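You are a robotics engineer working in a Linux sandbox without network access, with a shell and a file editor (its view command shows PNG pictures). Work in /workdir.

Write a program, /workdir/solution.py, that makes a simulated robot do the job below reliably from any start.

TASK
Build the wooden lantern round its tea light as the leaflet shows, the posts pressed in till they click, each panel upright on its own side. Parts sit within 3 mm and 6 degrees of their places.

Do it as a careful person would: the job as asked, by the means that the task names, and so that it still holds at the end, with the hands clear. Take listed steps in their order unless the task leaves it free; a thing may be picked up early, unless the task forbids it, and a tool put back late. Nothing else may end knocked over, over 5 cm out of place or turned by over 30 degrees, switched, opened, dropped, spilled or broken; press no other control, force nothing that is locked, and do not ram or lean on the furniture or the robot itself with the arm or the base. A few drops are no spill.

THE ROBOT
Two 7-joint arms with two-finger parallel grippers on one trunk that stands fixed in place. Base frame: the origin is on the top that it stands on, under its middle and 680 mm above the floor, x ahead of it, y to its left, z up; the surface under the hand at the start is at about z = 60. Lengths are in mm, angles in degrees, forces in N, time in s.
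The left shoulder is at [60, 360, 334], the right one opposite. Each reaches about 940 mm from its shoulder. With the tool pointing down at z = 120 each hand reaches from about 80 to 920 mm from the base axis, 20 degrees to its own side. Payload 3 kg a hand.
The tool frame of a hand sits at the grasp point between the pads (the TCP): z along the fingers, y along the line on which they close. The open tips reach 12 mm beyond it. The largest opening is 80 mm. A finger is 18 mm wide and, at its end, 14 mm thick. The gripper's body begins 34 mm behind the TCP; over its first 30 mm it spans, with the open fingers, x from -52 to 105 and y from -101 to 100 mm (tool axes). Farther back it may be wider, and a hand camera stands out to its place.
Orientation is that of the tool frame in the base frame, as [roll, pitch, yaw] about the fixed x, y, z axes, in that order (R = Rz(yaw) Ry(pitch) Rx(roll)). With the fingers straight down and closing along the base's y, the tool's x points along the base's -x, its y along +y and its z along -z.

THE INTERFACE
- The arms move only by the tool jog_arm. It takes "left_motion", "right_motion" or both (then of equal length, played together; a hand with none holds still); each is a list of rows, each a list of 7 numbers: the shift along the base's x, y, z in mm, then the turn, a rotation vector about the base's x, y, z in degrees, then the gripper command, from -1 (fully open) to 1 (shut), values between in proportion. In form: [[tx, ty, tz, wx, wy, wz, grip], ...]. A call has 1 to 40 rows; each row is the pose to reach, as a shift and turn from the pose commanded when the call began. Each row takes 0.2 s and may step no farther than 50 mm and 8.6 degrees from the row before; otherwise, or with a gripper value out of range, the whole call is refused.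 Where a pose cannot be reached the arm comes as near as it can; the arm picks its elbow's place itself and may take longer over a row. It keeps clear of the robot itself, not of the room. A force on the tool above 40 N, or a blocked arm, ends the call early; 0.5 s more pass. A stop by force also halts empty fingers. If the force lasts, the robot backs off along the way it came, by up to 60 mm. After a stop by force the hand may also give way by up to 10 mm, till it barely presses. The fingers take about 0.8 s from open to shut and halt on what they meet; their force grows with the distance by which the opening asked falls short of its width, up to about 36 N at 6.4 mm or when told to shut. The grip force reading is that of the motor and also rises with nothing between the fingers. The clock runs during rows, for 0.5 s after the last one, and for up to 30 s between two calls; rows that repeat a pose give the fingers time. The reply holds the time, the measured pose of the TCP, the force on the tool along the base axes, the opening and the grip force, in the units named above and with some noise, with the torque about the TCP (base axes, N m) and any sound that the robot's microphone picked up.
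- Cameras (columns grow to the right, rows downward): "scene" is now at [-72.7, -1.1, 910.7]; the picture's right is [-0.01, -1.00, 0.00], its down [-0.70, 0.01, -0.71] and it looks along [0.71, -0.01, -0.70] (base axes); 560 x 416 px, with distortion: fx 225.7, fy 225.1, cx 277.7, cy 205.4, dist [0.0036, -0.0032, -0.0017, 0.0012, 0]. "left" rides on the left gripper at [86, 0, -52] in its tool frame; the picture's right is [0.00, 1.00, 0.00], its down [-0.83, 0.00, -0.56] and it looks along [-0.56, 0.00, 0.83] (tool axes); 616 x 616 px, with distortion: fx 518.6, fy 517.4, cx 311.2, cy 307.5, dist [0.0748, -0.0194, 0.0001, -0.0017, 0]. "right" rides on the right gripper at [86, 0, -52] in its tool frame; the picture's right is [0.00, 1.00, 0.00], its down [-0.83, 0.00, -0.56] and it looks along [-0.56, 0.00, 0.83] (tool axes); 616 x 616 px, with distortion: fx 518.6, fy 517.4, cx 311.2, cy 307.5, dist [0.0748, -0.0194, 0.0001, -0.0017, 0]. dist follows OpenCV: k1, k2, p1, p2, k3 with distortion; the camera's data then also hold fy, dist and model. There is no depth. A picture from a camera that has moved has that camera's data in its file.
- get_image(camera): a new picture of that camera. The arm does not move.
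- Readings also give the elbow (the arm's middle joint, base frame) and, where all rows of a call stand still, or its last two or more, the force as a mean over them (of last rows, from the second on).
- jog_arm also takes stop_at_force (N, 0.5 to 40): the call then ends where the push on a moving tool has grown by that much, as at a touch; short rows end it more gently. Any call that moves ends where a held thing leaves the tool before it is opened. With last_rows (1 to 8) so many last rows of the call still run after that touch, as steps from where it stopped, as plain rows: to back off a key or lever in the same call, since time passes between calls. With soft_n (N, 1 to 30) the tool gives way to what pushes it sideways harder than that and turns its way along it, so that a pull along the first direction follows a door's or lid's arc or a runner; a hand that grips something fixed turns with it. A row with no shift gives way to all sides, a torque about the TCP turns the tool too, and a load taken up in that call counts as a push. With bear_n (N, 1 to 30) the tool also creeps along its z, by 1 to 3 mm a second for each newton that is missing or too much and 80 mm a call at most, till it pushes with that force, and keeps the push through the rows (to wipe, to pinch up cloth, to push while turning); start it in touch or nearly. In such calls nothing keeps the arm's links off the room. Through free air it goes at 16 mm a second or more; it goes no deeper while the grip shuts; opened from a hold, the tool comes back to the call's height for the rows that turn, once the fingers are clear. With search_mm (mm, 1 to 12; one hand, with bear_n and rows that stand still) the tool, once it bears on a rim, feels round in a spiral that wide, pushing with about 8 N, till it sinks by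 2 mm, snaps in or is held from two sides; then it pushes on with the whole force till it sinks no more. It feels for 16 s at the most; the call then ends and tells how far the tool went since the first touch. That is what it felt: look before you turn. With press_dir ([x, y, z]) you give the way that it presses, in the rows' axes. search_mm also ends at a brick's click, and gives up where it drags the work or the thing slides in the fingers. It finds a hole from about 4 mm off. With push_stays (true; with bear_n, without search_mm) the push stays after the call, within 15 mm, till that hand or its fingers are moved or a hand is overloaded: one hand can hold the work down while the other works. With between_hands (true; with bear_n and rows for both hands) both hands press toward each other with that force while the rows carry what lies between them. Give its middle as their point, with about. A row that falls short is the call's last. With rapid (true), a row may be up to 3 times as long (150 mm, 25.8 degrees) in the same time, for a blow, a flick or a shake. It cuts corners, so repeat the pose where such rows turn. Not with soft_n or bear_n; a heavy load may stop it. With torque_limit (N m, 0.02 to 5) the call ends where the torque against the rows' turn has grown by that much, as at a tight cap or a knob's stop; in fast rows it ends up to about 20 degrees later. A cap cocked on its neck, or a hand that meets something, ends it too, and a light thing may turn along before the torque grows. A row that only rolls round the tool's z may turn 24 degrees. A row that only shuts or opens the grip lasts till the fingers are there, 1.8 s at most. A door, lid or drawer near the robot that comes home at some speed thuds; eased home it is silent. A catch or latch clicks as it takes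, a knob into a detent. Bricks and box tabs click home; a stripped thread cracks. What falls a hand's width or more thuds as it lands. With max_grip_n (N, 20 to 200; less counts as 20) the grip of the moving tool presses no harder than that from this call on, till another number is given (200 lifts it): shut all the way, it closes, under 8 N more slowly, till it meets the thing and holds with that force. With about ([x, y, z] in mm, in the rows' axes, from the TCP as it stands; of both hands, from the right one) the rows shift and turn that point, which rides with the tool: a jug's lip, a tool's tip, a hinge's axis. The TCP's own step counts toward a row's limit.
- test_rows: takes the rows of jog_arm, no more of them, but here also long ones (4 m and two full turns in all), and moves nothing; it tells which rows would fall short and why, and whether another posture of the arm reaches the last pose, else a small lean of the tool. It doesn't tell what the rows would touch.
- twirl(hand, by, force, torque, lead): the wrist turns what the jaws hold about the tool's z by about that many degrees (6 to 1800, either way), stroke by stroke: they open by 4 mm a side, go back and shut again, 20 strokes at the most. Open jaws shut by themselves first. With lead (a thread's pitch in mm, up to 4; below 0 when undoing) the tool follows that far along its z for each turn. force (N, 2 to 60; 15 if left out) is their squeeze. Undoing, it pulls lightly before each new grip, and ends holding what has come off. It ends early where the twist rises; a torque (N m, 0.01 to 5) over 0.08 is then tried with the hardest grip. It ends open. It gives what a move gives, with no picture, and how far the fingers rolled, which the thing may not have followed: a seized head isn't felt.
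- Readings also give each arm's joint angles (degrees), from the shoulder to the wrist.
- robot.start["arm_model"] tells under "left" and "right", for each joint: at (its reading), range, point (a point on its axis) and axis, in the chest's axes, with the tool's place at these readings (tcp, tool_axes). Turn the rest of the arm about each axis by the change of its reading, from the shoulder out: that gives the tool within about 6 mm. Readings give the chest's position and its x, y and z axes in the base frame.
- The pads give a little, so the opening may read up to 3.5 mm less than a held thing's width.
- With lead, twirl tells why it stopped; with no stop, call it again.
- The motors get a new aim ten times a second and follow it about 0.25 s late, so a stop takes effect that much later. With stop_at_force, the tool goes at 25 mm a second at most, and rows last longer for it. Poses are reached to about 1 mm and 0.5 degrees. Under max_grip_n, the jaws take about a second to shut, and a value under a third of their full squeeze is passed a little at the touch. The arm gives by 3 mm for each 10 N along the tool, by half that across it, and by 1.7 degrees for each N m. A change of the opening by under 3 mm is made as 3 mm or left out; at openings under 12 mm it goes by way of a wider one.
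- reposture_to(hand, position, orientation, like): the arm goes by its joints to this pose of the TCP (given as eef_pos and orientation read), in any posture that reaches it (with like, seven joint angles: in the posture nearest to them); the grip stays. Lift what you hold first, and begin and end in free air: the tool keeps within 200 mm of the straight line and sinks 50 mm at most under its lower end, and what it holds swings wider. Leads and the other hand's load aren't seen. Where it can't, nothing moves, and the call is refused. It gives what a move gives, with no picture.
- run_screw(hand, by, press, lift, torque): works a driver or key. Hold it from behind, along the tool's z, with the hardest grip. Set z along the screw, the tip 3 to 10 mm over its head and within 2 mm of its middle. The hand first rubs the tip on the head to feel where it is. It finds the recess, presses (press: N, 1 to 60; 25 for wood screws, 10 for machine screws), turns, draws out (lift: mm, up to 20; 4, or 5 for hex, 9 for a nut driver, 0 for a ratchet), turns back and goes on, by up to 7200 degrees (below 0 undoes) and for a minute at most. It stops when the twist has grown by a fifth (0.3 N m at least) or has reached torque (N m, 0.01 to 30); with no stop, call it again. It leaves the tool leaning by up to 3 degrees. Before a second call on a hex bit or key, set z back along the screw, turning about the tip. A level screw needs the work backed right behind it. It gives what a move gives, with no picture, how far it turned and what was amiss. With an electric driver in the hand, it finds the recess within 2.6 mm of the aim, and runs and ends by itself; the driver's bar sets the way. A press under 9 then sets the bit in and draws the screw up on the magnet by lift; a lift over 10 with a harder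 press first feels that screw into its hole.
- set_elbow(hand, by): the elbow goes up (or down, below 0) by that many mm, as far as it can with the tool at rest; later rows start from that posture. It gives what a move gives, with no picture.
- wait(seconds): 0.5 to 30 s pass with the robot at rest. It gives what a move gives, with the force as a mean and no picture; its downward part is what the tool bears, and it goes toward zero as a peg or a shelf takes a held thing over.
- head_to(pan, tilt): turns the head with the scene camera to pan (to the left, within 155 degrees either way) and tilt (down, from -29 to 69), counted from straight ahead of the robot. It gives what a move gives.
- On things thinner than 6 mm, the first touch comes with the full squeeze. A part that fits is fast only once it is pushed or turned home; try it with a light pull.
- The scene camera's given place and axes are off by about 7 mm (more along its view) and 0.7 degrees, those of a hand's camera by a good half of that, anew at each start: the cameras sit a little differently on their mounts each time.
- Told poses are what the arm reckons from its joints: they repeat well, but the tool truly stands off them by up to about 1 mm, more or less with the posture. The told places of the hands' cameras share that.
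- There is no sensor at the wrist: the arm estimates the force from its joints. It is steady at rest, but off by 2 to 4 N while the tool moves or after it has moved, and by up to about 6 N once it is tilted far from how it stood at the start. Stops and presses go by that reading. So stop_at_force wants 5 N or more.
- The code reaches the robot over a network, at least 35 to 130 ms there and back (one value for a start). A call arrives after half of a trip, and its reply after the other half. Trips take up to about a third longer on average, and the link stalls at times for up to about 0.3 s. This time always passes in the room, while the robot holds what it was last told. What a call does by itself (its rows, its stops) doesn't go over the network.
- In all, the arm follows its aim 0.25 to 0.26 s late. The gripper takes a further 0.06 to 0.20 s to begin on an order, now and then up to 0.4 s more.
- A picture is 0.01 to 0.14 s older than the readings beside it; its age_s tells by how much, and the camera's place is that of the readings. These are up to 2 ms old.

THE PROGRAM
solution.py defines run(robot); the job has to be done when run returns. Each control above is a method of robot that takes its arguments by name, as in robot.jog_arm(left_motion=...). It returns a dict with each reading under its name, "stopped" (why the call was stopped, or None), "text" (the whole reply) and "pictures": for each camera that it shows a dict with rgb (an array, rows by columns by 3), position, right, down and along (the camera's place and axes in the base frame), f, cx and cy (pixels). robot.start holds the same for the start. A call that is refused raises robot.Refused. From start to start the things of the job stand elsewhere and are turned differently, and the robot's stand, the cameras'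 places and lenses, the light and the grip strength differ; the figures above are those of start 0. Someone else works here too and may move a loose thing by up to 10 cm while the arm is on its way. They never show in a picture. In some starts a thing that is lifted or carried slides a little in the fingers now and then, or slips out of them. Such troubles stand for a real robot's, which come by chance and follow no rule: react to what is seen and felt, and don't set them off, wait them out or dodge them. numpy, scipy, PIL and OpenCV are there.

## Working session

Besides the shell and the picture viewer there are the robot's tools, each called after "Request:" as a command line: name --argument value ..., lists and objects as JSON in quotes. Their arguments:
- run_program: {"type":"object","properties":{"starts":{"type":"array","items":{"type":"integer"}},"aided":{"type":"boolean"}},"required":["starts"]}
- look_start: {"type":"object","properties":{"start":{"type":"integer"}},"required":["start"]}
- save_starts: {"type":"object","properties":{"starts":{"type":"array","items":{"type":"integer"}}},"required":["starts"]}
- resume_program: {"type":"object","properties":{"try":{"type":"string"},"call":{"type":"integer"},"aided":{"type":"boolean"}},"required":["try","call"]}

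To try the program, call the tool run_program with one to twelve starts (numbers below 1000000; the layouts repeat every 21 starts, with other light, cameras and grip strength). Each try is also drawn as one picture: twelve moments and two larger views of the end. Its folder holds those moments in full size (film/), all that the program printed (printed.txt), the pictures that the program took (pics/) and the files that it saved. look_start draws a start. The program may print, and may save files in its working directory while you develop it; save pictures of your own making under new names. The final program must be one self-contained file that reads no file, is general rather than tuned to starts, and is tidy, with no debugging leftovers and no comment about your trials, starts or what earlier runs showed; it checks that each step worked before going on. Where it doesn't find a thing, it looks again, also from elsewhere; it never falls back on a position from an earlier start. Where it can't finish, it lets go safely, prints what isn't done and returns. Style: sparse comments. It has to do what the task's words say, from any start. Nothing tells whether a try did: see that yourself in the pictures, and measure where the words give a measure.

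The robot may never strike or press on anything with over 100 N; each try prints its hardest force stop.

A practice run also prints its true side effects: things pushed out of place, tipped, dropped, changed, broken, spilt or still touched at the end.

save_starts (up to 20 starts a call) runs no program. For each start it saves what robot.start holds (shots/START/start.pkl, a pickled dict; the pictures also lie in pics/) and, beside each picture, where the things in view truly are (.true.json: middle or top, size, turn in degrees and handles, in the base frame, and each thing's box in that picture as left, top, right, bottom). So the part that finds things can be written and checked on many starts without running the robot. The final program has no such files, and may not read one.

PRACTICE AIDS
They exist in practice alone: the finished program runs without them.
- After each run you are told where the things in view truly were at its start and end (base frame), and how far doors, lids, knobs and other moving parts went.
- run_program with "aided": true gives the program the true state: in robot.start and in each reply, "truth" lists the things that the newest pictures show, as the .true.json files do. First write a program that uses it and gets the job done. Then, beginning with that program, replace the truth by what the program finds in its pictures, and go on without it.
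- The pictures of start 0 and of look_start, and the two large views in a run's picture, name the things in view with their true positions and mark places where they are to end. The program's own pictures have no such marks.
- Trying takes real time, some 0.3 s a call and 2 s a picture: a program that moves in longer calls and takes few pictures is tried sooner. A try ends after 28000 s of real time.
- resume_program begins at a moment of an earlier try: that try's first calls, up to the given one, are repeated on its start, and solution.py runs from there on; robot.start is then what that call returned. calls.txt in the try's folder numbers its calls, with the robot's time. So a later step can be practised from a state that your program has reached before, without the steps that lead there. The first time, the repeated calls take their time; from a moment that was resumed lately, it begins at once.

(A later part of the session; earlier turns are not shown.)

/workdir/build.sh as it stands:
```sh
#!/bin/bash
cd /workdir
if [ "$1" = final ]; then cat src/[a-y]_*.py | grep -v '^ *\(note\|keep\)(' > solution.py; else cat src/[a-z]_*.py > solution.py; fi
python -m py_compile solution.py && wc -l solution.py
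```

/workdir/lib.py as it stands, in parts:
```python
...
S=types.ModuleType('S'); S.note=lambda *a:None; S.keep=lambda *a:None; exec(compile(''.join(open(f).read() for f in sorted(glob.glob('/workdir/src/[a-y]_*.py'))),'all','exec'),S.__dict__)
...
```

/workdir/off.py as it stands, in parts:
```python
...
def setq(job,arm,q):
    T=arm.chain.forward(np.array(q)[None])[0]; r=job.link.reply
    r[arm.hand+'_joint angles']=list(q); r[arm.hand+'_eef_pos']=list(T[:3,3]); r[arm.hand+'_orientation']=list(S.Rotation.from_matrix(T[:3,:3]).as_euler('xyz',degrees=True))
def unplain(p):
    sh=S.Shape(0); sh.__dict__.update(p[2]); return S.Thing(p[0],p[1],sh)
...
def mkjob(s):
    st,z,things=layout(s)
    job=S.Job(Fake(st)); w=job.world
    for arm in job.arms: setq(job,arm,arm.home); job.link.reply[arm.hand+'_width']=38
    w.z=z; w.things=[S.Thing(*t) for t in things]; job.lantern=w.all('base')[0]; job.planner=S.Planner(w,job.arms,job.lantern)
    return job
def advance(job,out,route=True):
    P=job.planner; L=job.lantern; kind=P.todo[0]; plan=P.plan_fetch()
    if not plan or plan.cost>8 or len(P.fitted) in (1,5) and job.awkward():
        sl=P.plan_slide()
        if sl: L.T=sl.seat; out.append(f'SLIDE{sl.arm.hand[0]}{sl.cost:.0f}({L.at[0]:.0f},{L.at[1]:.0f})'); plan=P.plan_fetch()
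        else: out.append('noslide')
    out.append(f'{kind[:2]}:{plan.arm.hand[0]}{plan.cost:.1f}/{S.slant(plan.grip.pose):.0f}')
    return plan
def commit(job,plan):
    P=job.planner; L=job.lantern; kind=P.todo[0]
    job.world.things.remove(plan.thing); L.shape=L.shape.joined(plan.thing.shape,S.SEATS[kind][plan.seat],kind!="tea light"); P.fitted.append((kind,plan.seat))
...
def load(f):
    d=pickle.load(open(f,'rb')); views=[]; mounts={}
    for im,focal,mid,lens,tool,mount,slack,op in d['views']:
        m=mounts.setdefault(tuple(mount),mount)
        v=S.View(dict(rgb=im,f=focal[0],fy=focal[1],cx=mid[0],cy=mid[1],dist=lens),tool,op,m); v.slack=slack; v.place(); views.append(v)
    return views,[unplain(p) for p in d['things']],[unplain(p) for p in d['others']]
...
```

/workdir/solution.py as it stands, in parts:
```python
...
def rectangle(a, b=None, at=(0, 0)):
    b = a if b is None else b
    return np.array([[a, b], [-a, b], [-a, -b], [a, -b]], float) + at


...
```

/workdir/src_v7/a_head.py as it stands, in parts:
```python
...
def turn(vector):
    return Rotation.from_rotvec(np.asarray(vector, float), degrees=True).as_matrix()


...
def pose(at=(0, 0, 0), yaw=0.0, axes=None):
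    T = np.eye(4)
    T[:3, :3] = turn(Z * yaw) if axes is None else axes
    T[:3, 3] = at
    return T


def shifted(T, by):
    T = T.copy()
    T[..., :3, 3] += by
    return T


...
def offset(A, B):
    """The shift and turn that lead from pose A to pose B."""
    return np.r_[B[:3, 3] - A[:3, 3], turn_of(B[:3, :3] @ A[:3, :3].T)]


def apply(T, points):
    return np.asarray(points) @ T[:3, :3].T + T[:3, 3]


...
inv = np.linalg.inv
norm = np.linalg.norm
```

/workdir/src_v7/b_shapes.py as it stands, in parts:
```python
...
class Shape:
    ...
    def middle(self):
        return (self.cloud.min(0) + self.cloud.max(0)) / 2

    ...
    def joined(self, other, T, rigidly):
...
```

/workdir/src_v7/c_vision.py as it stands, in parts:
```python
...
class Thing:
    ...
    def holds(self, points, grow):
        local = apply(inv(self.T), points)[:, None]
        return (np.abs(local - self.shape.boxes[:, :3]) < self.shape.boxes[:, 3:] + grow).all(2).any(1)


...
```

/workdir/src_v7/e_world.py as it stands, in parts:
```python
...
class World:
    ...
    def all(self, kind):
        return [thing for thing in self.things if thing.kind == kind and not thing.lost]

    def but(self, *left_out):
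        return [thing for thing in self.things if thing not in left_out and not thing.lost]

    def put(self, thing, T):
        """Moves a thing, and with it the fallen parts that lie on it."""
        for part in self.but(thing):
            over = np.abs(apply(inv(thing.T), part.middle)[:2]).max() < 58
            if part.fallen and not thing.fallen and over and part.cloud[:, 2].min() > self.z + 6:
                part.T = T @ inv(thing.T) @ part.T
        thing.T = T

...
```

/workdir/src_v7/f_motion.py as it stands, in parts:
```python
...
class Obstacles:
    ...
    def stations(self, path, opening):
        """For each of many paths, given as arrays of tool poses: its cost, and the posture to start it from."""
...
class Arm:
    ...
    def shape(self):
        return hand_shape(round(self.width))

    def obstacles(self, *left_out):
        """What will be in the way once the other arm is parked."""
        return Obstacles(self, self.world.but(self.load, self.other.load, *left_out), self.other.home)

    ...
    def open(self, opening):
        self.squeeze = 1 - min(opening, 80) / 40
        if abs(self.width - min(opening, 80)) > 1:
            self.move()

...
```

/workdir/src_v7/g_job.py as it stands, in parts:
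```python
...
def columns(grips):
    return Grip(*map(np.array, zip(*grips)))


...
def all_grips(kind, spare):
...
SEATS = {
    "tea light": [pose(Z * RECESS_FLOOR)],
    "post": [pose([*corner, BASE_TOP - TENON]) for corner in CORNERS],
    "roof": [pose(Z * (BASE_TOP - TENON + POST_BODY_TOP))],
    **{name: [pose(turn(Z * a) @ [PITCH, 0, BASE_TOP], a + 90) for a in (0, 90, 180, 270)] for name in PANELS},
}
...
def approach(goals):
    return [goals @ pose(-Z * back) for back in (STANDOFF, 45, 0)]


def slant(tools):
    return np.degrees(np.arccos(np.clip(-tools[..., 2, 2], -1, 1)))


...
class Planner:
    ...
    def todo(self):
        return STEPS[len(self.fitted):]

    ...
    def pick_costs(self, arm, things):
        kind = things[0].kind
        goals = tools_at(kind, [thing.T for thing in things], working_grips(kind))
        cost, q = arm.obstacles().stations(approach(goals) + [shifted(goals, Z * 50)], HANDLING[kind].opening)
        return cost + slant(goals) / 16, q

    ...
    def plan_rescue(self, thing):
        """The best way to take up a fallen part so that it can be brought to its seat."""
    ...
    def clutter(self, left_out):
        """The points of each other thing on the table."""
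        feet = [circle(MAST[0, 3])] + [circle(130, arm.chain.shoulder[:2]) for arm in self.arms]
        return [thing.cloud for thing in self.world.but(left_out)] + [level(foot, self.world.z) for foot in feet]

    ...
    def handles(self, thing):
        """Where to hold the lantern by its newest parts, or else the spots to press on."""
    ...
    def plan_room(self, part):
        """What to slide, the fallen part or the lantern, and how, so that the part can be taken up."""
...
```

```bash
cd /workdir && ./build.sh && awk '{print $1,$2,$4}' runs/029_start231/calls.txt | sed -n '225,420p' | awk '{printf "%s:%s%s ", $1,int($2),substr($3,1,1)}'
```

```text
2285 solution.py
225:365w 226:366g 227:369r 228:370w 229:370g 230:372r 231:373w 232:374g 233:378r 234:380w 235:380g 236:383r 237:385r 238:387w 239:387g 240:389r 241:391w 242:391g 243:418j 244:419r 245:420w 246:420g 247:423j 248:424w 249:424g 250:426j 251:428w 252:428g 253:429j 254:431j 255:431j 256:432j 257:434j 258:436j 259:438j 260:439r 261:440r 262:442w 263:442g 264:447j 265:448w 266:448g 267:449j 268:450j 269:451j 270:452w 271:452g 272:453j 273:454j 274:455j 275:455j 276:456j 277:457j 278:463j 279:464j 280:465j 281:466w 282:467g 283:490j 284:491r 285:494r 286:497r 287:498w 288:498g 289:502j 290:503w 291:503g 292:505j 293:506w 294:507g 295:509j 296:510j 297:511j 298:512j 299:513j 300:514j 301:516j 302:517j 303:519j 304:521j 305:523r 306:524w 307:524g 308:527r 309:528w 310:528g 311:533r 312:534w 313:534g 314:537r 315:538w 316:538g 317:544r 318:545w 319:545g 320:548r 321:552r 322:553w 323:553g 324:555r 325:556w 326:556g 327:585r 328:588r 329:591r 330:592w 331:592g 332:596j 333:597w 334:597g 335:599j 336:600w 337:600g 338:602j 339:603j 340:604j 341:605j 342:607j 343:610j 344:611j 345:613j 346:614j 347:616r 348:617w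 349:617g 350:620r 351:621w 352:621g 353:624r 354:625w 355:625g 356:629r 357:632r 358:634w 359:634g 360:643r 361:645r 362:646w 363:646g 364:651r 365:652w 366:652g 367:656r 368:657w 369:657g 370:662r 371:663w 372:663g 373:668r 374:670w 375:670g 376:673r 377:674w 378:674g 379:678r 380:679w 381:679g 382:705j 383:708r 384:712r 385:713w 386:714g 387:717j 388:718w 389:718g 390:720j 391:722w 392:722g 393:724j 394:725j 395:726j 396:727j 397:728j 398:729j 399:732j 400:732j 401:735j 402:736j 403:738r 404:739w 405:739g 406:742r 407:743w 408:743g 409:748r 410:749w 411:749g 412:752r 413:753w 414:753g 415:759r 416:760w 417:760g 418:764r 419:765w 420:765g 
```

Request:
run_program --starts '[231]' --aided true

```text
start 231: the program ran to its end; ended at 697 s after 494 calls; force stops 0; side effects: none; picture: runs/030_start231/film.png
truly, at the start (base frame, mm): lantern base middle [876.0, 58.0, 66.0], turned 86.0 degrees; battery tea light middle [664.0, -14.0, 78.0], turned 26.0 degrees; fir panel middle [622.0, 153.0, 109.0], turned 96.0 degrees; house panel middle [612.0, 257.0, 109.0], turned 96.0 degrees; star panel middle [663.0, -257.0, 109.0], turned 111.0 degrees; heart panel middle [625.0, -160.0, 109.0], turned 111.0 degrees; lantern roof middle [841.0, 255.0, 77.0], turned -40.0 degrees; corner post middle [838.0, -247.0, 118.0], turned 93.0 degrees; corner post middle [778.0, -250.0, 118.0], turned 93.0 degrees; corner post middle [835.0, -187.0, 118.0], turned 93.0 degrees; corner post middle [775.0, -190.0, 118.0], turned 93.0 degrees; panel holder middle [617.0, 205.0, 71.0], turned 96.0 degrees; panel holder middle [644.0, -209.0, 71.0], turned 111.0 degrees; letter t type middle [695.0, -410.0, 72.0], turned 83.0 degrees; brass heart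 middle [683.0, -470.0, 72.0], turned 94.0 degrees; leaflet middle [456.0, -40.0, 193.0], turned 93.0 degrees
truly, at the end (base frame, mm): lantern base middle [734.0, 73.0, 66.0], turned 89.0 degrees; house panel middle [735.0, 115.0, 117.0], turned -1.0 degrees; heart panel middle [692.0, 74.0, 117.0], turned 89.0 degrees; lantern roof middle [734.0, 73.0, 179.0], turned -91.0 degrees; corner post middle [693.0, 116.0, 117.0], turned 89.0 degrees; corner post middle [777.0, 114.0, 117.0], turned -1.0 degrees; corner post middle [691.0, 32.0, 117.0], turned 89.0 degrees; corner post middle [775.0, 30.0, 117.0], turned -1.0 degrees; leaflet middle [506.0, -650.0, 193.0], turned 90.0 degrees
The lantern is built.
```

```bash
cd /workdir && cat off.py && ls *.py | tr '\n' ' ' && grep -l plan_room t*.py && ls shots | tr '\n' ' '
```

```text
from lib import *
class Fake:
    Refused=RuntimeError
    def __init__(s,st): s.start=dict(st)
def setq(job,arm,q):
    T=arm.chain.forward(np.array(q)[None])[0]; r=job.link.reply
    r[arm.hand+'_joint angles']=list(q); r[arm.hand+'_eef_pos']=list(T[:3,3]); r[arm.hand+'_orientation']=list(S.Rotation.from_matrix(T[:3,:3]).as_euler('xyz',degrees=True))
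def unplain(p):
    sh=S.Shape(0); sh.__dict__.update(p[2]); return S.Thing(p[0],p[1],sh)
def layout(s):
    f=f'/workdir/v/layout{s}.pkl'
    ks=[k for k in sorted(glob.glob('/workdir/runs/*/k001_survey.pkl')) if int(k.split('start')[1].split('/')[0])%21==s and int(k.split('/')[3][:3])>=13]
    if not os.path.exists(f) and ks:
        _,things,_=load(ks[-1]); st=pickle.load(open(f'/workdir/shots/{s}/start.pkl','rb'))
        pickle.dump(({k:v for k,v in st.items() if k!='pictures'},[t for t in things if t.kind=='base'][0].at[2],[(t.kind,t.T) for t in things]),open(f,'wb'))
    if not os.path.exists(f):
        views,M,things,st=survey(s); w=S.World(); w.z=[t for t in things if t.kind=='base'][0].at[2]
        if not any(t.kind=='leaflet' for t in things):
            for h in S.HANDS: S.align_on_fingers([v for v in views if v.mount is M[h]])
            for k in ('leaflet','post holder','panel holder','panel holder'):
                t=S.Thing(k,S.pose()); t.lost=True; w.things.append(t); w.find(views,t)
        pickle.dump(({k:v for k,v in st.items() if k!='pictures'},w.z,[(t.kind,t.T) for t in w.things+things]),open(f,'wb'))
    return pickle.load(open(f,'rb'))
def mkjob(s):
    st,z,things=layout(s)
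    job=S.Job(Fake(st)); w=job.world
    for arm in job.arms: setq(job,arm,arm.home); job.link.reply[arm.hand+'_width']=38
    w.z=z; w.things=[S.Thing(*t) for t in things]; job.lantern=w.all('base')[0]; job.planner=S.Planner(w,job.arms,job.lantern)
    return job
def advance(job,out,route=True):
    P=job.planner; L=job.lantern; kind=P.todo[0]; plan=P.plan_fetch()
    if not plan or plan.cost>8 or len(P.fitted) in (1,5) and job.awkward():
        sl=P.plan_slide()
        if sl: L.T=sl.seat; out.append(f'SLIDE{sl.arm.hand[0]}{sl.cost:.0f}({L.at[0]:.0f},{L.at[1]:.0f})'); plan=P.plan_fetch()
        else: out.append('noslide')
    out.append(f'{kind[:2]}:{plan.arm.hand[0]}{plan.cost:.1f}/{S.slant(plan.grip.pose):.0f}')
    return plan
def commit(job,plan):
    P=job.planner; L=job.lantern; kind=P.todo[0]
    job.world.things.remove(plan.thing); L.shape=L.shape.joined(plan.thing.shape,S.SEATS[kind][plan.seat],kind!="tea light"); P.fitted.append((kind,plan.seat))
def dry(s):
    job=mkjob(s); P=job.planner; out=[f'{s}:']; t0=time.time()
    while P.todo:
        plan=advance(job,out)
        if not plan: break
        arm=plan.arm; setq(job,arm.other,arm.other.home)
        try:
            r=arm.surroundings().route(arm.q,plan.q,arm.boxes()); out[-1]+=f'r{len(r)}'
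            setq(job,arm,arm.chain.solve(S.shifted(plan.thing.T@plan.grip.pose,S.Z*135)[None],plan.q[None])[0][0])
            arm.load,arm.grip,arm.hold=plan.thing,S.inv(plan.grip.pose),plan.grip.width; job.seat=plan.seat
            seat,q=job.choose_seat(arm); r=arm.surroundings().route(arm.q,q,arm.boxes()); out[-1]+=f'{len(r)}'; setq(job,arm,q)
        except S.Trouble as e: out.append('['+str(e)+']')
        arm.load=None
        commit(job,plan)
    return ' '.join(out)+f' cpu {time.time()-t0:.0f}'
def load(f):
    d=pickle.load(open(f,'rb')); views=[]; mounts={}
    for im,focal,mid,lens,tool,mount,slack,op in d['views']:
        m=mounts.setdefault(tuple(mount),mount)
        v=S.View(dict(rgb=im,f=focal[0],fy=focal[1],cx=mid[0],cy=mid[1],dist=lens),tool,op,m); v.slack=slack; v.place(); views.append(v)
    return views,[unplain(p) for p in d['things']],[unplain(p) for p in d['others']]
if __name__=='__main__':
    from multiprocessing import Pool
    with Pool(2) as p:
        for r in p.imap(dry,map(int,sys.argv[1:])): print(r,flush=True)
col.py crop.py dev.py e1.py e10.py e11.py e12.py e13.py e14.py e15.py e16.py e17.py e2.py e3.py e4.py e5.py e6.py e7.py e8.py e9.py ed.py exp1.py hz.py kv.py leafs.py lib.py m2.py mont.py off.py probe1.py probe2.py solution.py st.py sv.py t1.py t10.py t11.py t12.py t13.py t14.py t15.py t16.py t17.py t18.py t19.py t2.py t20.py t21.py t22.py t22b.py t23.py t24.py t25.py t26.py t27.py t3.py t4.py t5.py t6.py t7.py t8.py t9.py tab.py ts.py t14.py
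0 1 10 11 12 13 14 15 16 17 18 19 2 20 21 22 23 24 25 26 27 28 29 3 30 31 32 33 34 35 36 37 38 39 4 5 6 7 8 9 
```

```bash
cd /workdir && cat t14.py; cat > t28.py <<'E'
from off import *
job=mkjob(0); P=job.planner; w=job.world; L=job.lantern
print(w.z,[(t.kind,t.at.round()) for t in w.things])
L.T=S.pose([688,12,w.z],91)
def seat(thing,k):
    w.things.remove(thing); L.kind='lantern'; L.shape=L.shape.joined(thing.shape,S.SEATS[thing.kind][k],thing.kind!='tea light'); P.fitted.append((thing.kind,k))
seat(w.all('tea light')[0],0)
ps=w.all('post')
for k in range(4):
    at=(L.T@S.SEATS['post'][k])[:3,3]
    if S.norm(at[:2]-[647,-31])>10: seat(ps.pop(),k)
post=ps[0]; post.fallen=post.tumbled=True
for sgn in (1,-1):
  ax=S.turn(S.Z*(-101+ 0))@S.turn(S.Y*90*sgn)
  post.T=S.pose([914,-243,w.z+9],axes=ax)@S.pose(-post.shape.middle)
  print('axis',post.T[:3,2].round(2))
  t0=time.time(); pl=P.plan_rescue(post); print('rescue',pl and (pl.cost,pl.arm.hand,S.slant(post.T@pl.grip.pose)),time.time()-t0)
  grips=[g for g in S.all_grips('post',True) if S.slant(post.T@g.pose)<62]; goals=post.T@S.columns(grips).pose
  arm=job.arms[1]; cost,q=arm.obstacles().stations(S.approach(goals),S.columns(grips).opening); print(len(grips),np.isfinite(cost).sum())
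  sites=P.sites(post,(),45,np.vstack(P.clutter(post))); print([S.offset(post.T,s)[:2].round() for s in sites])
  hs=P.handles(post); print([h.at.round() for h in hs]); print([np.isfinite(P.pick_costs(arm,[h])[0]).sum() for h in hs])
  r=P.plan_room(post); print(r and (r[0].kind,r[1].cost,S.offset(r[0].T,r[1].seat).round()))
E
python t28.py
```

```text
from off import *
from PIL import Image, ImageDraw
def lying(kind,rng):
    if kind=='post': R=S.turn(S.X*90)
    elif kind=='tea light': R=S.turn(S.X*rng.choice([90,134]))
    elif kind=='roof': R=np.eye(3)
    else: R=S.turn(S.X*90)
    return S.pose(yaw=rng.uniform(0,360))@S.pose(axes=R)
def top(job,th,name,extra=()):
    im=Image.new('RGB',(520,500),'white'); d=ImageDraw.Draw(im); w=job.world
    f=lambda p:(260-p[1]*0.45,470-p[0]*0.45)
    for p in job.planner.table: d.point(f(p),(200,200,200))
    for p in np.vstack(job.planner.clutter(th)):
        h=int(np.clip((p[2]-w.z)*2,0,255)); d.point(f(p),(h,0,255-h))
    for p in S.apply(th.T,th.shape.cloud): d.point(f(p),(0,160,0))
    for p in extra: x,y=f(p); d.ellipse((x-2,y-2,x+2,y+2),fill=(0,0,0))
    d.text((5,5),name,fill=(0,0,0)); return np.array(im)
def one(s):
    job=mkjob(s); P=job.planner; rng=np.random.default_rng(s); out=[f'{s}:']; w=job.world; ims=[]
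    while P.todo:
        plan=advance(job,[]); kind=P.todo[0]; th=plan.thing; T0=th.T; L0=job.lantern.T
        tree=S.cKDTree(np.vstack(P.clutter(th))); seat=(job.lantern.T@S.SEATS[kind][plan.seat])[:2,3]
        while True:
            T=lying(kind,rng); f=rng.choice([0,1,rng.random()]); c=seat*f+T0[:2,3]*(1-f)+rng.normal(size=2)*50
            pts=S.apply(T,th.shape.cloud); T=S.shifted(T,np.r_[c-S.apply(T,th.shape.middle)[:2],w.z-pts[:,2].min()+0.8*(kind in S.PANELS)])
            pts=S.apply(T,th.shape.cloud)
            if tree.query(pts)[0].min()>4 and not any(o.holds(pts,0).any() for o in w.but(th)) and 100<c[0]<900: break
        th.T=T; th.fallen=True; t0=time.time()
        for a in job.arms: setq(job,a,a.home)
        r=P.plan_rescue(th); txt=f'{kind[:2]}:'
        for _ in range(3):
            if not r:
                P.setbacks=_; d=P.plan_room(th); P.setbacks=0
                if d: m,d=d; txt+=f'{"D" if m is th else "L"}{d.cost:.0f}/{S.slant(d.grip.pose):.0f}/{S.norm(S.offset(m.T,d.seat)):.0f},'; m.T=d.seat; r=P.plan_rescue(th)
        if r: txt+=f'{r.cost:.0f}'
        else:
            sites=P.sites(th,(0,),45,np.vstack(P.clutter(th))); got=[[np.isfinite(P.pick_costs(a,P.handles(th))[0]).sum() for a in job.arms]]
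            txt+=f'FAIL s{len(sites)} p{got[0][0]},{got[0][1]}'; ims.append(top(job,th,f'{s} {txt}',[S.apply(x,th.shape.middle) for x in sites]))
        out.append(txt+f'({time.time()-t0:.0f}s)'*(',' in txt))
        job.lantern.T=L0; th.T=T0; th.fallen=False; commit(job,plan)
    return ' '.join(out),ims
from multiprocessing import Pool
allims=[]
with Pool(2) as p:
    for r,ims in p.imap(one,map(int,sys.argv[1:])): print(r,flush=True); allims+=ims
allims+=[np.zeros_like(allims[0])]*(-len(allims)%3)
Image.fromarray(np.vstack([np.hstack(allims[k:k+3]) for k in range(0,min(len(allims),9),3)])).save('v/t14.png')
58.52696517682417 [('leaflet', array([456., -40.,  60.])), ('leaflet', array([456., -40.,  60.])), ('post holder', array([ 807., -219.,   58.])), ('panel holder', array([ 644., -209.,   58.])), ('panel holder', array([617., 205.,  58.])), ('base', array([877.,  59.,  59.])), ('roof', array([842., 256.,  59.])), ('tea light', array([664., -14.,  60.])), ('fir', array([622., 153.,  63.])), ('house', array([612., 257.,  63.])), ('star', array([ 664., -258.,   63.])), ('heart', array([ 625., -160.,   63.])), ('post', array([ 775., -190.,   64.])), ('post', array([ 778., -250.,   64.])), ('post', array([ 835., -187.,   64.])), ('post', array([ 838., -247.,   63.]))]
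axis [-0.19 -0.98  0.  ]
rescue None 0.2140212059020996
179 0
[array([-16., 255.]), array([-31., 210.]), array([30.,  0.]), array([-31., 300.]), array([-16., 165.]), array([-16.,  -0.]), array([-16.,  60.])]
[array([ 907., -279.,   77.]), array([ 910., -264.,   77.]), array([ 913., -246.,   77.]), array([ 917., -229.,   77.]), array([ 920., -211.,   77.])]
[np.int64(7), np.int64(6), np.int64(4), np.int64(3), np.int64(2)]
('post', np.float64(4.198621503845677), array([30.,  0.,  0.,  0.,  0.,  0.]))
axis [0.19 0.98 0.  ]
rescue None 0.18735313415527344
179 0
[array([-16., 255.]), array([-31., 210.]), array([30.,  0.]), array([-16., 300.]), array([-16., 165.]), array([-16.,  -0.]), array([-16.,  45.]), array([-16., 105.])]
[array([ 908., -275.,   77.]), array([ 911., -257.,   77.]), array([ 915., -240.,   77.]), array([ 918., -222.,   77.]), array([ 921., -207.,   77.])]
[np.int64(7), np.int64(6), np.int64(3), np.int64(3), np.int64(2)]
('post', np.float64(6.731098284300083), array([-16., 165.,   0.,   0.,   0.,   0.]))
```

```bash
cd /workdir && cat > t29.py <<'E'
from off import *
from PIL import Image, ImageDraw
def lying(kind,rng):
    if kind=='post': R=S.turn(S.X*90)
    elif kind=='tea light': R=S.turn(S.X*rng.choice([0,90,134]))
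    elif kind=='roof': R=np.eye(3)
    else: R=S.turn(S.X*90)
    return S.pose(yaw=rng.uniform(0,360))@S.pose(axes=R)
def snapshot(job,th):
    return [(t.kind,t.T.copy(),t.shape.__dict__.copy()) for t in job.world.things],job.world.things.index(th),job.world.things.index(job.lantern),list(job.planner.fitted)
def restore(s,snap):
    job=mkjob(s); things,i,l,fitted=snap; job.world.things[:]=[unplain((k,T.copy(),d)) for k,T,d in things]
    job.lantern=job.planner.lantern=job.world.things[l]; job.planner.fitted=list(fitted); th=job.world.things[i]; th.fallen=True
    return job,th
def solve(job,th,n=8):
    P=job.planner; txt=''; t0=time.time()
    for a in job.arms: setq(job,a,a.home)
    for k in range(n+1):
        P.setbacks=k+1; r=P.plan_rescue(th)
        if r or k==n: break
        d=P.plan_room(th)
        if not d: txt+='-,'; continue
        m,d=d; o=S.offset(m.T,d.seat); txt+=f'{"D" if m is th else "L"}({o[0]:.0f} {o[1]:.0f} {o[5]:.0f}),'; job.world.put(m,d.seat)
    P.setbacks=0
    return bool(r),txt+(f'{r.cost:.0f}' if r else 'FAIL')+f' {time.time()-t0:.0f}s'
def one(s):
    job=mkjob(s); P=job.planner; rng=np.random.default_rng(100+s); w=job.world; hard=[]; n=0; homes=[t.T for t in w.all('post')]
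    while P.todo:
        plan=advance(job,[]); kind=P.todo[0]; th=plan.thing; T0=th.T
        tree=S.cKDTree(np.vstack(P.clutter(th))); seat=(job.lantern.T@S.SEATS[kind][plan.seat])[:2,3]
        for rep in range(3 if kind!='post' else 12*(P.todo[1]!='post')):
            src=homes[rep%4] if kind=='post' else T0
            while True:
                T=lying(kind,rng); f=rng.choice([0,1,rng.random()]); c=seat*f+src[:2,3]*(1-f)+rng.normal(size=2)*(35 if kind=='roof' else 65)
                pts=S.apply(T,th.shape.cloud); T=S.shifted(T,np.r_[c-S.apply(T,th.shape.middle)[:2],w.z-pts[:,2].min()+0.8*(kind in S.PANELS)])
                pts=S.apply(T,th.shape.cloud)
                if tree.query(pts)[0].min()>4 and not any(o.holds(pts,0).any() for o in w.but(th)) and 100<c[0]<980: break
            th.T=T; th.fallen=True; n+=1
            if not P.plan_rescue(th): hard.append((s,snapshot(job,th)))
        th.T=T0; th.fallen=False; commit(job,plan)
    return n,hard
if __name__=='__main__':
    from multiprocessing import Pool
    H=[]
    with Pool(2) as p:
        for s,(n,hard) in enumerate(p.imap(one,range(21))): H+=hard; print(s,n,len(hard),end=' | ',flush=True)
    pickle.dump(H,open('v/hard.pkl','wb'))
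E
cat > t30.py <<'E'
from t29 import *
H=pickle.load(open('v/hard.pkl','rb'))
def go(i):
    s,snap=H[i]; job,th=restore(s,snap); at=th.middle.round()[:2]; ok,txt=solve(job,th,int(os.environ.get('N',5)))
    return f'{i} L{s} {th.kind} {at} {txt}'
if __name__=='__main__':
    from multiprocessing import Pool
    with Pool(2) as p:
        for r in p.imap(go,[int(a) for a in sys.argv[1:]] or range(len(H))): print(r,flush=True)
E
export OMP_NUM_THREADS=1 OPENBLAS_NUM_THREADS=1; time python t29.py
```

```text
0 30 13 | 1 30 6 | 2 30 4 | 3 30 12 | 4 30 10 | 5 30 2 | 6 30 12 | 7 30 9 | 8 30 7 | 9 30 9 | 10 30 9 | 11 30 8 | 12 30 5 | 13 30 8 | 14 30 6 | 15 30 16 | 16 30 7 | 17 30 14 | 18 30 6 | 
Still running in the background as job /tmp/bash_jobs.1000/63a710b0c411 (pid 5556).
```

```bash
cd /workdir && sleep 45; cat /tmp/bash_jobs.1000/63a710b0c411/stdout | tail -c 100; ls -la v/hard.pkl; export OMP_NUM_THREADS=1 OPENBLAS_NUM_THREADS=1; nohup python t30.py > v/t30_old.txt 2>&1 &
```

```text
 30 8 | 12 30 5 | 13 30 8 | 14 30 6 | 15 30 16 | 16 30 7 | 17 30 14 | 18 30 6 | 19 30 7 | 20 30 7 | -rw-r--r-- 1 agent agent 25746381 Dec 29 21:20 v/hard.pkl
```

```bash
cd /workdir && sleep 570; wc -l v/t30_old.txt
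```

```text
11 v/t30_old.txt
```

```bash
cd /workdir && sleep 575; cat v/t30_old.txt
```

```text
0 L0 tea light [912. -55.] L(-189 -32 0),-,L(-60 -30 0),-,L(60 30 0),FAIL 298s
1 L0 tea light [908. -67.] L(-189 -32 0),-,L(-60 -30 0),-,L(60 30 0),FAIL 295s
2 L0 post [ 722. -210.] D(-79 176 0),16 15s
3 L0 post [ 716. -191.] D(-73 143 0),16 16s
4 L0 post [ 952. -196.] L(-30 -75 0),-,L(-75 -0 0),-,L(60 15 0),FAIL 113s
5 L0 post [ 880. -155.] L(-15 -45 0),D(18 47 0),L(-90 -30 0),D(-90 90 0),23 88s
6 L0 post [ 915. -177.] L(-30 -75 0),D(-17 84 0),L(-75 -0 0),D(-90 75 0),35 90s
7 L0 post [ 917. -205.] L(-30 -75 0),D(30 0 0),D(-21 -21 0),34 53s
8 L0 fir [813. -56.] D(-95 -22 0),33 21s
9 L0 fir [855.  23.] L(-45 -105 0),D(-76 94 0),23 48s
10 L0 fir [858. 105.] L(-45 -105 0),D(-110 27 0),23 49s
11 L0 house [867.  11.] L(-45 -105 0),D(-118 121 0),23 55s
12 L0 star [727. -64.] D(51 -14 0),24 22s
13 L1 post [323.  74.] L(-15 -30 0),D(-23 -75 0),20 64s
14 L1 post [328.  84.] D(-14 96 0),19 22s
15 L1 post [100. 122.] D(64 -152 0),17 13s
16 L1 star [306.  38.] D(-66 -38 0),32 27s
17 L1 heart [328.  27.] D(-89 -27 0),32 29s
18 L1 heart [456. -14.] L(-210 60 0),24 22s
19 L2 post [753.  44.] D(59 -79 0),19 16s
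20 L2 post [ 659. -220.] D(48 125 0),30 20s
21 L2 fir [694. 225.] D(88 -140 0),31 25s
22 L2 star [807. -99.] D(-99 -11 0),22 28s
23 L3 post [124.  47.] L(153 -65 0),20 10s
24 L3 post [131.  82.] L(168 -80 0),18 11s
25 L3 post [324.  67.] D(72 -106 0),15 10s
26 L3 post [106. 352.] L(48 25 0),-,L(60 15 0),-,L(15 -60 0),FAIL 50s
27 L3 post [122.  89.] L(153 -50 0),D(33 -82 0),18 26s
28 L3 post [101.  54.] L(138 -35 0),D(54 -48 0),24 21s
29 L3 fir [285. -98.] D(110 59 0),22 19s
30 L3 fir [ 125. -111.] L(213 10 0),D(60 87 0),22 41s
31 L3 house [342.  19.] D(53 -58 0),22 19s
32 L3 star [ 297. -100.] D(98 61 0),24 20s
33 L3 heart [462. 210.] D(39 36 0),22 13s
34 L3 heart [446. 223.] D(54 23 0),21 13s
35 L4 post [442.  19.] D(-35 -30 0),18 13s
36 L4 post [319.  42.] D(88 -53 0),16 16s
37 L4 post [340.  93.] D(66 -104 0),16 13s
38 L4 fir [130. -15.] L(154 -36 0),36 20s
39 L4 house [127. -23.] L(154 -36 0),36 16s
40 L4 house [ 299. -160.] L(19 54 0),31 19s
41 L4 star [138. -28.] L(154 -21 0),D(44 2 0),21 42s
42 L4 star [111. -18.] L(139 -36 0),D(70 -8 0),31 50s
43 L4 heart [138. -30.] L(154 -36 0),D(44 4 0),26 44s
44 L4 heart [362. -69.] D(44 14 0),28 25s
45 L5 tea light [438. -93.] D(-24 -31 0),18 21s
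46 L5 heart [201.  -8.] D(-57 109 0),23 21s
47 L6 post [190. -87.] D(-34 83 0),18 16s
48 L6 post [110. 257.] L(16 51 0),-,L(-60 30 0),-,L(60 -15 0),FAIL 59s
49 L6 post [151.  63.] D(6 -67 0),36 15s
50 L6 post [303. 118.] D(4 -62 0),28 18s
51 L6 post [271. 135.] D(-10 -80 0),17 12s
52 L6 fir [126. -25.] D(60 36 0),33 23s
53 L6 fir [152.   0.] D(-11 -49 0),43 23s
54 L6 fir [138. -72.] D(4 68 0),25 15s
55 L6 house [420. -61.] L(-134 81 0),32 26s
56 L6 star [ 183. -148.] D(-42 38 0),31 16s
57 L6 star [112.  26.] D(74 -15 0),23 14s
58 L6 heart [437.  68.] D(-11 152 0),21 19s
59 L7 post [334.  70.] D(0 -30 0),16 14s
60 L7 fir [369. -19.] D(56 -51 0),23 20s
61 L7 fir [ 364. -145.] D(60 74 0),26 18s
62 L7 house [ 110. -116.] L(153 4 0),D(90 105 0),23 39s
63 L7 house [ 148. -152.] L(93 79 0),22 11s
64 L7 star [289.  60.] L(123 -71 0),31 28s
```

```bash
cd /workdir && cat > t31.py <<'E'
from t29 import *
def case(x,y,yaw,sgn=1):
    job=mkjob(0); P=job.planner; w=job.world; L=job.lantern
    L.T=S.pose([688,12,w.z],91)
    def seat(thing,k):
        w.things.remove(thing); L.kind='lantern'; L.shape=L.shape.joined(thing.shape,S.SEATS[thing.kind][k],thing.kind!='tea light'); P.fitted.append((thing.kind,k))
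    seat(w.all('tea light')[0],0)
    ps=w.all('post')
    for k in range(4):
        if S.norm((L.T@S.SEATS['post'][k])[:2,3]-[647,-31])>10: seat(ps.pop(),k)
    post=ps[0]; post.fallen=post.tumbled=True
    post.T=S.pose([x,y,w.z+9],axes=S.turn(S.Z*yaw)@S.turn(S.Y*90*sgn))@S.pose(-post.shape.middle)
    return job,post
if __name__=='__main__':
    job,post=case(914,-243,-101); print(solve(job,post,10))
E
export OMP_NUM_THREADS=1 OPENBLAS_NUM_THREADS=1; python t31.py; sleep 300; wc -l v/t30_old.txt
```

```text
(True, 'L(-60 -15 0),D(-16 165 0),D(-90 60 0),31 89s')
106 v/t30_old.txt
```

```bash
cd /workdir && ls runs/029_start231/pics | sed -n '100,104p'; python - <<'E'
import json,glob,numpy as np,re
calls=[l.split() for l in open('/workdir/runs/029_start231/calls.txt')]
calls=[c for c in calls if c and c[0].isdigit()]
names={int(c[0]):c[3] for c in calls}
fs=sorted(glob.glob('/workdir/runs/029_start231/pics/*.json'))
print(fs[50], open(fs[50]).read()[:100])
gi=[n for n in sorted(names) if names[n]=='get_image']
fs=[f for f in fs if not f.split('/')[-1].startswith('000')]
print(len(gi),len(fs))
C=np.array([[0,-0.8266,-0.5628,86],[1,0,0,0],[0,-0.5628,0.8266,-52],[0,0,0,1]])
for n,f in zip(gi,fs):
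    d=json.load(open(f)); T=np.eye(4); T[:3,:3]=np.array([d['right'],d['down'],d['along']]).T; T[:3,3]=d['position']; T=T@np.linalg.inv(C)
    k=0
    while names.get(n+k+1)=='jog_arm': k+=1
    if k>=5 and n>190: print(n,f.split('/')[-1],k,(T[:3,3]+28*T[:3,2]).round(),T[:3,2].round(2))
E
```

```text
264_right.png
267_right.json
267_right.png
272_right.json
272_right.png
/workdir/runs/029_start231/pics/267_right.json {"position": [879.7, -207.9, 298.5], "right": [0.8675, -0.4976, -0.0003], "down": [-0.4975, -0.8674,
217 217
213 244_right.json 7 [ 837. -246.  155.] [ 0.17  0.   -0.98]
252 286_right.json 7 [ 832. -186.  154.] [ 0.17  0.01 -0.98]
271 306_right.json 9 [696. 114. 136.] [ 0.18 -0.01 -0.98]
294 331_right.json 10 [ 891. -242.   98.] [ 0.49  0.01 -0.87]
337 377_left.json 9 [690. 109. 154.] [-0.  0. -1.]
392 435_right.json 10 [ 910. -240.   99.] [ 0.5   0.   -0.87]
432 477_right.json 9 [759. -43. 154.] [ 0.17 -0.   -0.99]
484 531_right.json 8 [ 897. -247.   99.] [ 0.49  0.01 -0.87]
522 570_right.json 8 [670. -44. 153.] [-0.    0.01 -1.  ]
575 625_right.json 10 [ 898. -263.   98.] [ 0.48  0.01 -0.87]
616 668_right.json 10 [ 927. -262.   98.] [ 0.46  0.03 -0.89]
657 710_right.json 10 [ 898. -287.   98.] [ 0.5   0.01 -0.87]
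699 753_left.json 9 [730.  53. 153.] [ 0. -0. -1.]
755 810_right.json 8 [ 908. -286.   98.] [ 0.51  0.01 -0.86]
794 850_right.json 8 [ 932. -270.   99.] [ 0.48  0.01 -0.88]
833 891_right.json 10 [ 925. -291.   97.] [ 0.41  0.25 -0.88]
874 933_right.json 7 [668.  38. 154.] [-0.  0. -1.]
```

```bash
cd /workdir && sleep 578; wc -l v/t30_old.txt
```

```text
130 v/t30_old.txt
```

```bash
cd /workdir && sleep 578; wc -l v/t30_old.txt
```

```text
155 v/t30_old.txt
```

```bash
cd /workdir && sleep 570; wc -l v/t30_old.txt; awk -F'),' 'NF>3 || /FAIL/' v/t30_old.txt
```

```text
177 v/t30_old.txt
0 L0 tea light [912. -55.] L(-189 -32 0),-,L(-60 -30 0),-,L(60 30 0),FAIL 298s
1 L0 tea light [908. -67.] L(-189 -32 0),-,L(-60 -30 0),-,L(60 30 0),FAIL 295s
4 L0 post [ 952. -196.] L(-30 -75 0),-,L(-75 -0 0),-,L(60 15 0),FAIL 113s
5 L0 post [ 880. -155.] L(-15 -45 0),D(18 47 0),L(-90 -30 0),D(-90 90 0),23 88s
6 L0 post [ 915. -177.] L(-30 -75 0),D(-17 84 0),L(-75 -0 0),D(-90 75 0),35 90s
7 L0 post [ 917. -205.] L(-30 -75 0),D(30 0 0),D(-21 -21 0),34 53s
26 L3 post [106. 352.] L(48 25 0),-,L(60 15 0),-,L(15 -60 0),FAIL 50s
48 L6 post [110. 257.] L(16 51 0),-,L(-60 30 0),-,L(60 -15 0),FAIL 59s
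84 L10 post [454.  55.] L(-165 75 0),-,L(30 -60 0),-,L(-30 60 0),FAIL 160s
88 L10 post [116. 286.] L(-60 30 0),-,L(-45 45 0),-,L(45 -45 0),FAIL 76s
101 L12 post [166. 227.] L(44 56 0),-,L(45 45 0),-,L(-30 -60 0),FAIL 70s
102 L12 post [115. 188.] L(44 56 0),D(0 -30 0),L(30 60 0),D(0 -30 0),L(0 -45 0),FAIL 61s
106 L13 post [147.  53.] L(0 -30 0),-,L(-0 60 0),-,L(0 -60 0),FAIL 73s
111 L13 star [108. 175.] L(-0 -90 0),D(-21 -21 0),L(0 60 0),D(-21 -21 0),L(-15 -60 0),FAIL 99s
112 L13 star [153. -79.] -,D(-30 0 0),L(-60 30 0),D(162 13 0),L(45 0 0),FAIL 103s
114 L14 post [154. 196.] L(-78 19 0),D(21 21 0),D(30 0 0),18 37s
120 L15 post [ 973. -149.] L(0 60 0),-,L(15 60 0),-,L(-15 -60 0),FAIL 103s
121 L15 post [593. -16.] L(135 45 0),-,L(0 75 0),-,L(0 -75 0),FAIL 92s
123 L15 post [ 906. -163.] L(0 90 0),D(30 0 0),L(0 -30 0),D(-21 -21 0),L(15 60 0),FAIL 105s
124 L15 post [ 893. -150.] L(0 90 0),D(30 0 0),L(0 -75 0),D(-21 -21 0),L(0 75 0),FAIL 107s
125 L15 post [ 602. -199.] L(0 90 0),D(7 -38 0),D(-21 -21 0),34 60s
127 L15 post [584.  19.] L(105 45 0),-,L(-15 60 0),-,L(15 -60 0),FAIL 91s
130 L15 fir [871. -12.] L(0 45 0),-,L(15 90 0),-,L(-15 -90 0),FAIL 97s
131 L15 fir [856. -13.] L(0 45 0),-,L(15 90 0),D(-52 -60 0),22 67s
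132 L15 house [865.  64.] L(15 45 -45),-,L(-45 -30 0),D(-76 29 0),30 75s
136 L16 tea light [ 111. -372.] L(169 -84 0),-,L(-60 45 0),-,L(60 -45 0),FAIL 88s
137 L16 tea light [ 155. -389.] L(169 -84 0),-,L(-60 45 0),-,L(60 -45 0),FAIL 86s
150 L17 fir [890.  16.] L(-60 0 0),-,L(45 45 0),-,L(-45 -45 0),FAIL 157s
154 L17 star [870. -35.] L(-60 0 0),D(26 -206 0),D(-45 0 0),31 92s
155 L17 heart [901. -83.] L(-60 0 0),D(30 0 0),L(45 60 0),D(30 0 0),L(-45 -60 0),FAIL 181s
```

```bash
cd /workdir && pgrep -af "t30|t29" ; wc -l solution.py; diff -rq src src_v7; grep -c FAIL v/t30_old.txt; cat > t32.py <<'E'
from t29 import *
H=pickle.load(open('v/hard.pkl','rb'))
def top(job,th,name,extra=()):
    im=Image.new('RGB',(300,300),'white'); d=ImageDraw.Draw(im); w=job.world; c=th.middle
    f=lambda p:(150-(p[1]-c[1])*0.55,150-(p[0]-c[0])*0.55)
    for p in job.planner.table: d.point(f(p),(190,190,190))
    for p in np.vstack(job.planner.clutter(th)):
        h=int(np.clip((p[2]-w.z)*2,0,255)); d.point(f(p),(h,0,255-h))
    for p in th.cloud: d.point(f(p),(0,160,0))
    for p in extra: x,y=f(p); d.ellipse((x-2,y-2,x+2,y+2),fill=(0,0,0))
    d.text((5,5),name,fill=(0,0,0)); d.rectangle((0,0,299,299),outline=(0,0,0)); return np.array(im)
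ims=[]
for i in map(int,sys.argv[1:]):
    s,snap=H[i]; job,th=restore(s,snap); P=job.planner
    sites=P.sites(th,(),45,np.vstack(P.clutter(th))); got=[int(np.isfinite(P.pick_costs(a,P.handles(th))[0]).sum()) for a in job.arms]
    ims.append(top(job,th,f'{i} L{s} {th.kind} {th.middle[:2].round()} press {got}',[S.apply(x,th.shape.middle) for x in sites]))
ims+=[np.zeros_like(ims[0])]*(-len(ims)%5)
Image.fromarray(np.vstack([np.hstack(ims[k:k+5]) for k in range(0,len(ims),5)])).save('v/a.png')
E
OMP_NUM_THREADS=1 python t32.py $(grep FAIL v/t30_old.txt | cut -d' ' -f1)
```

```text
2285 solution.py
22
```

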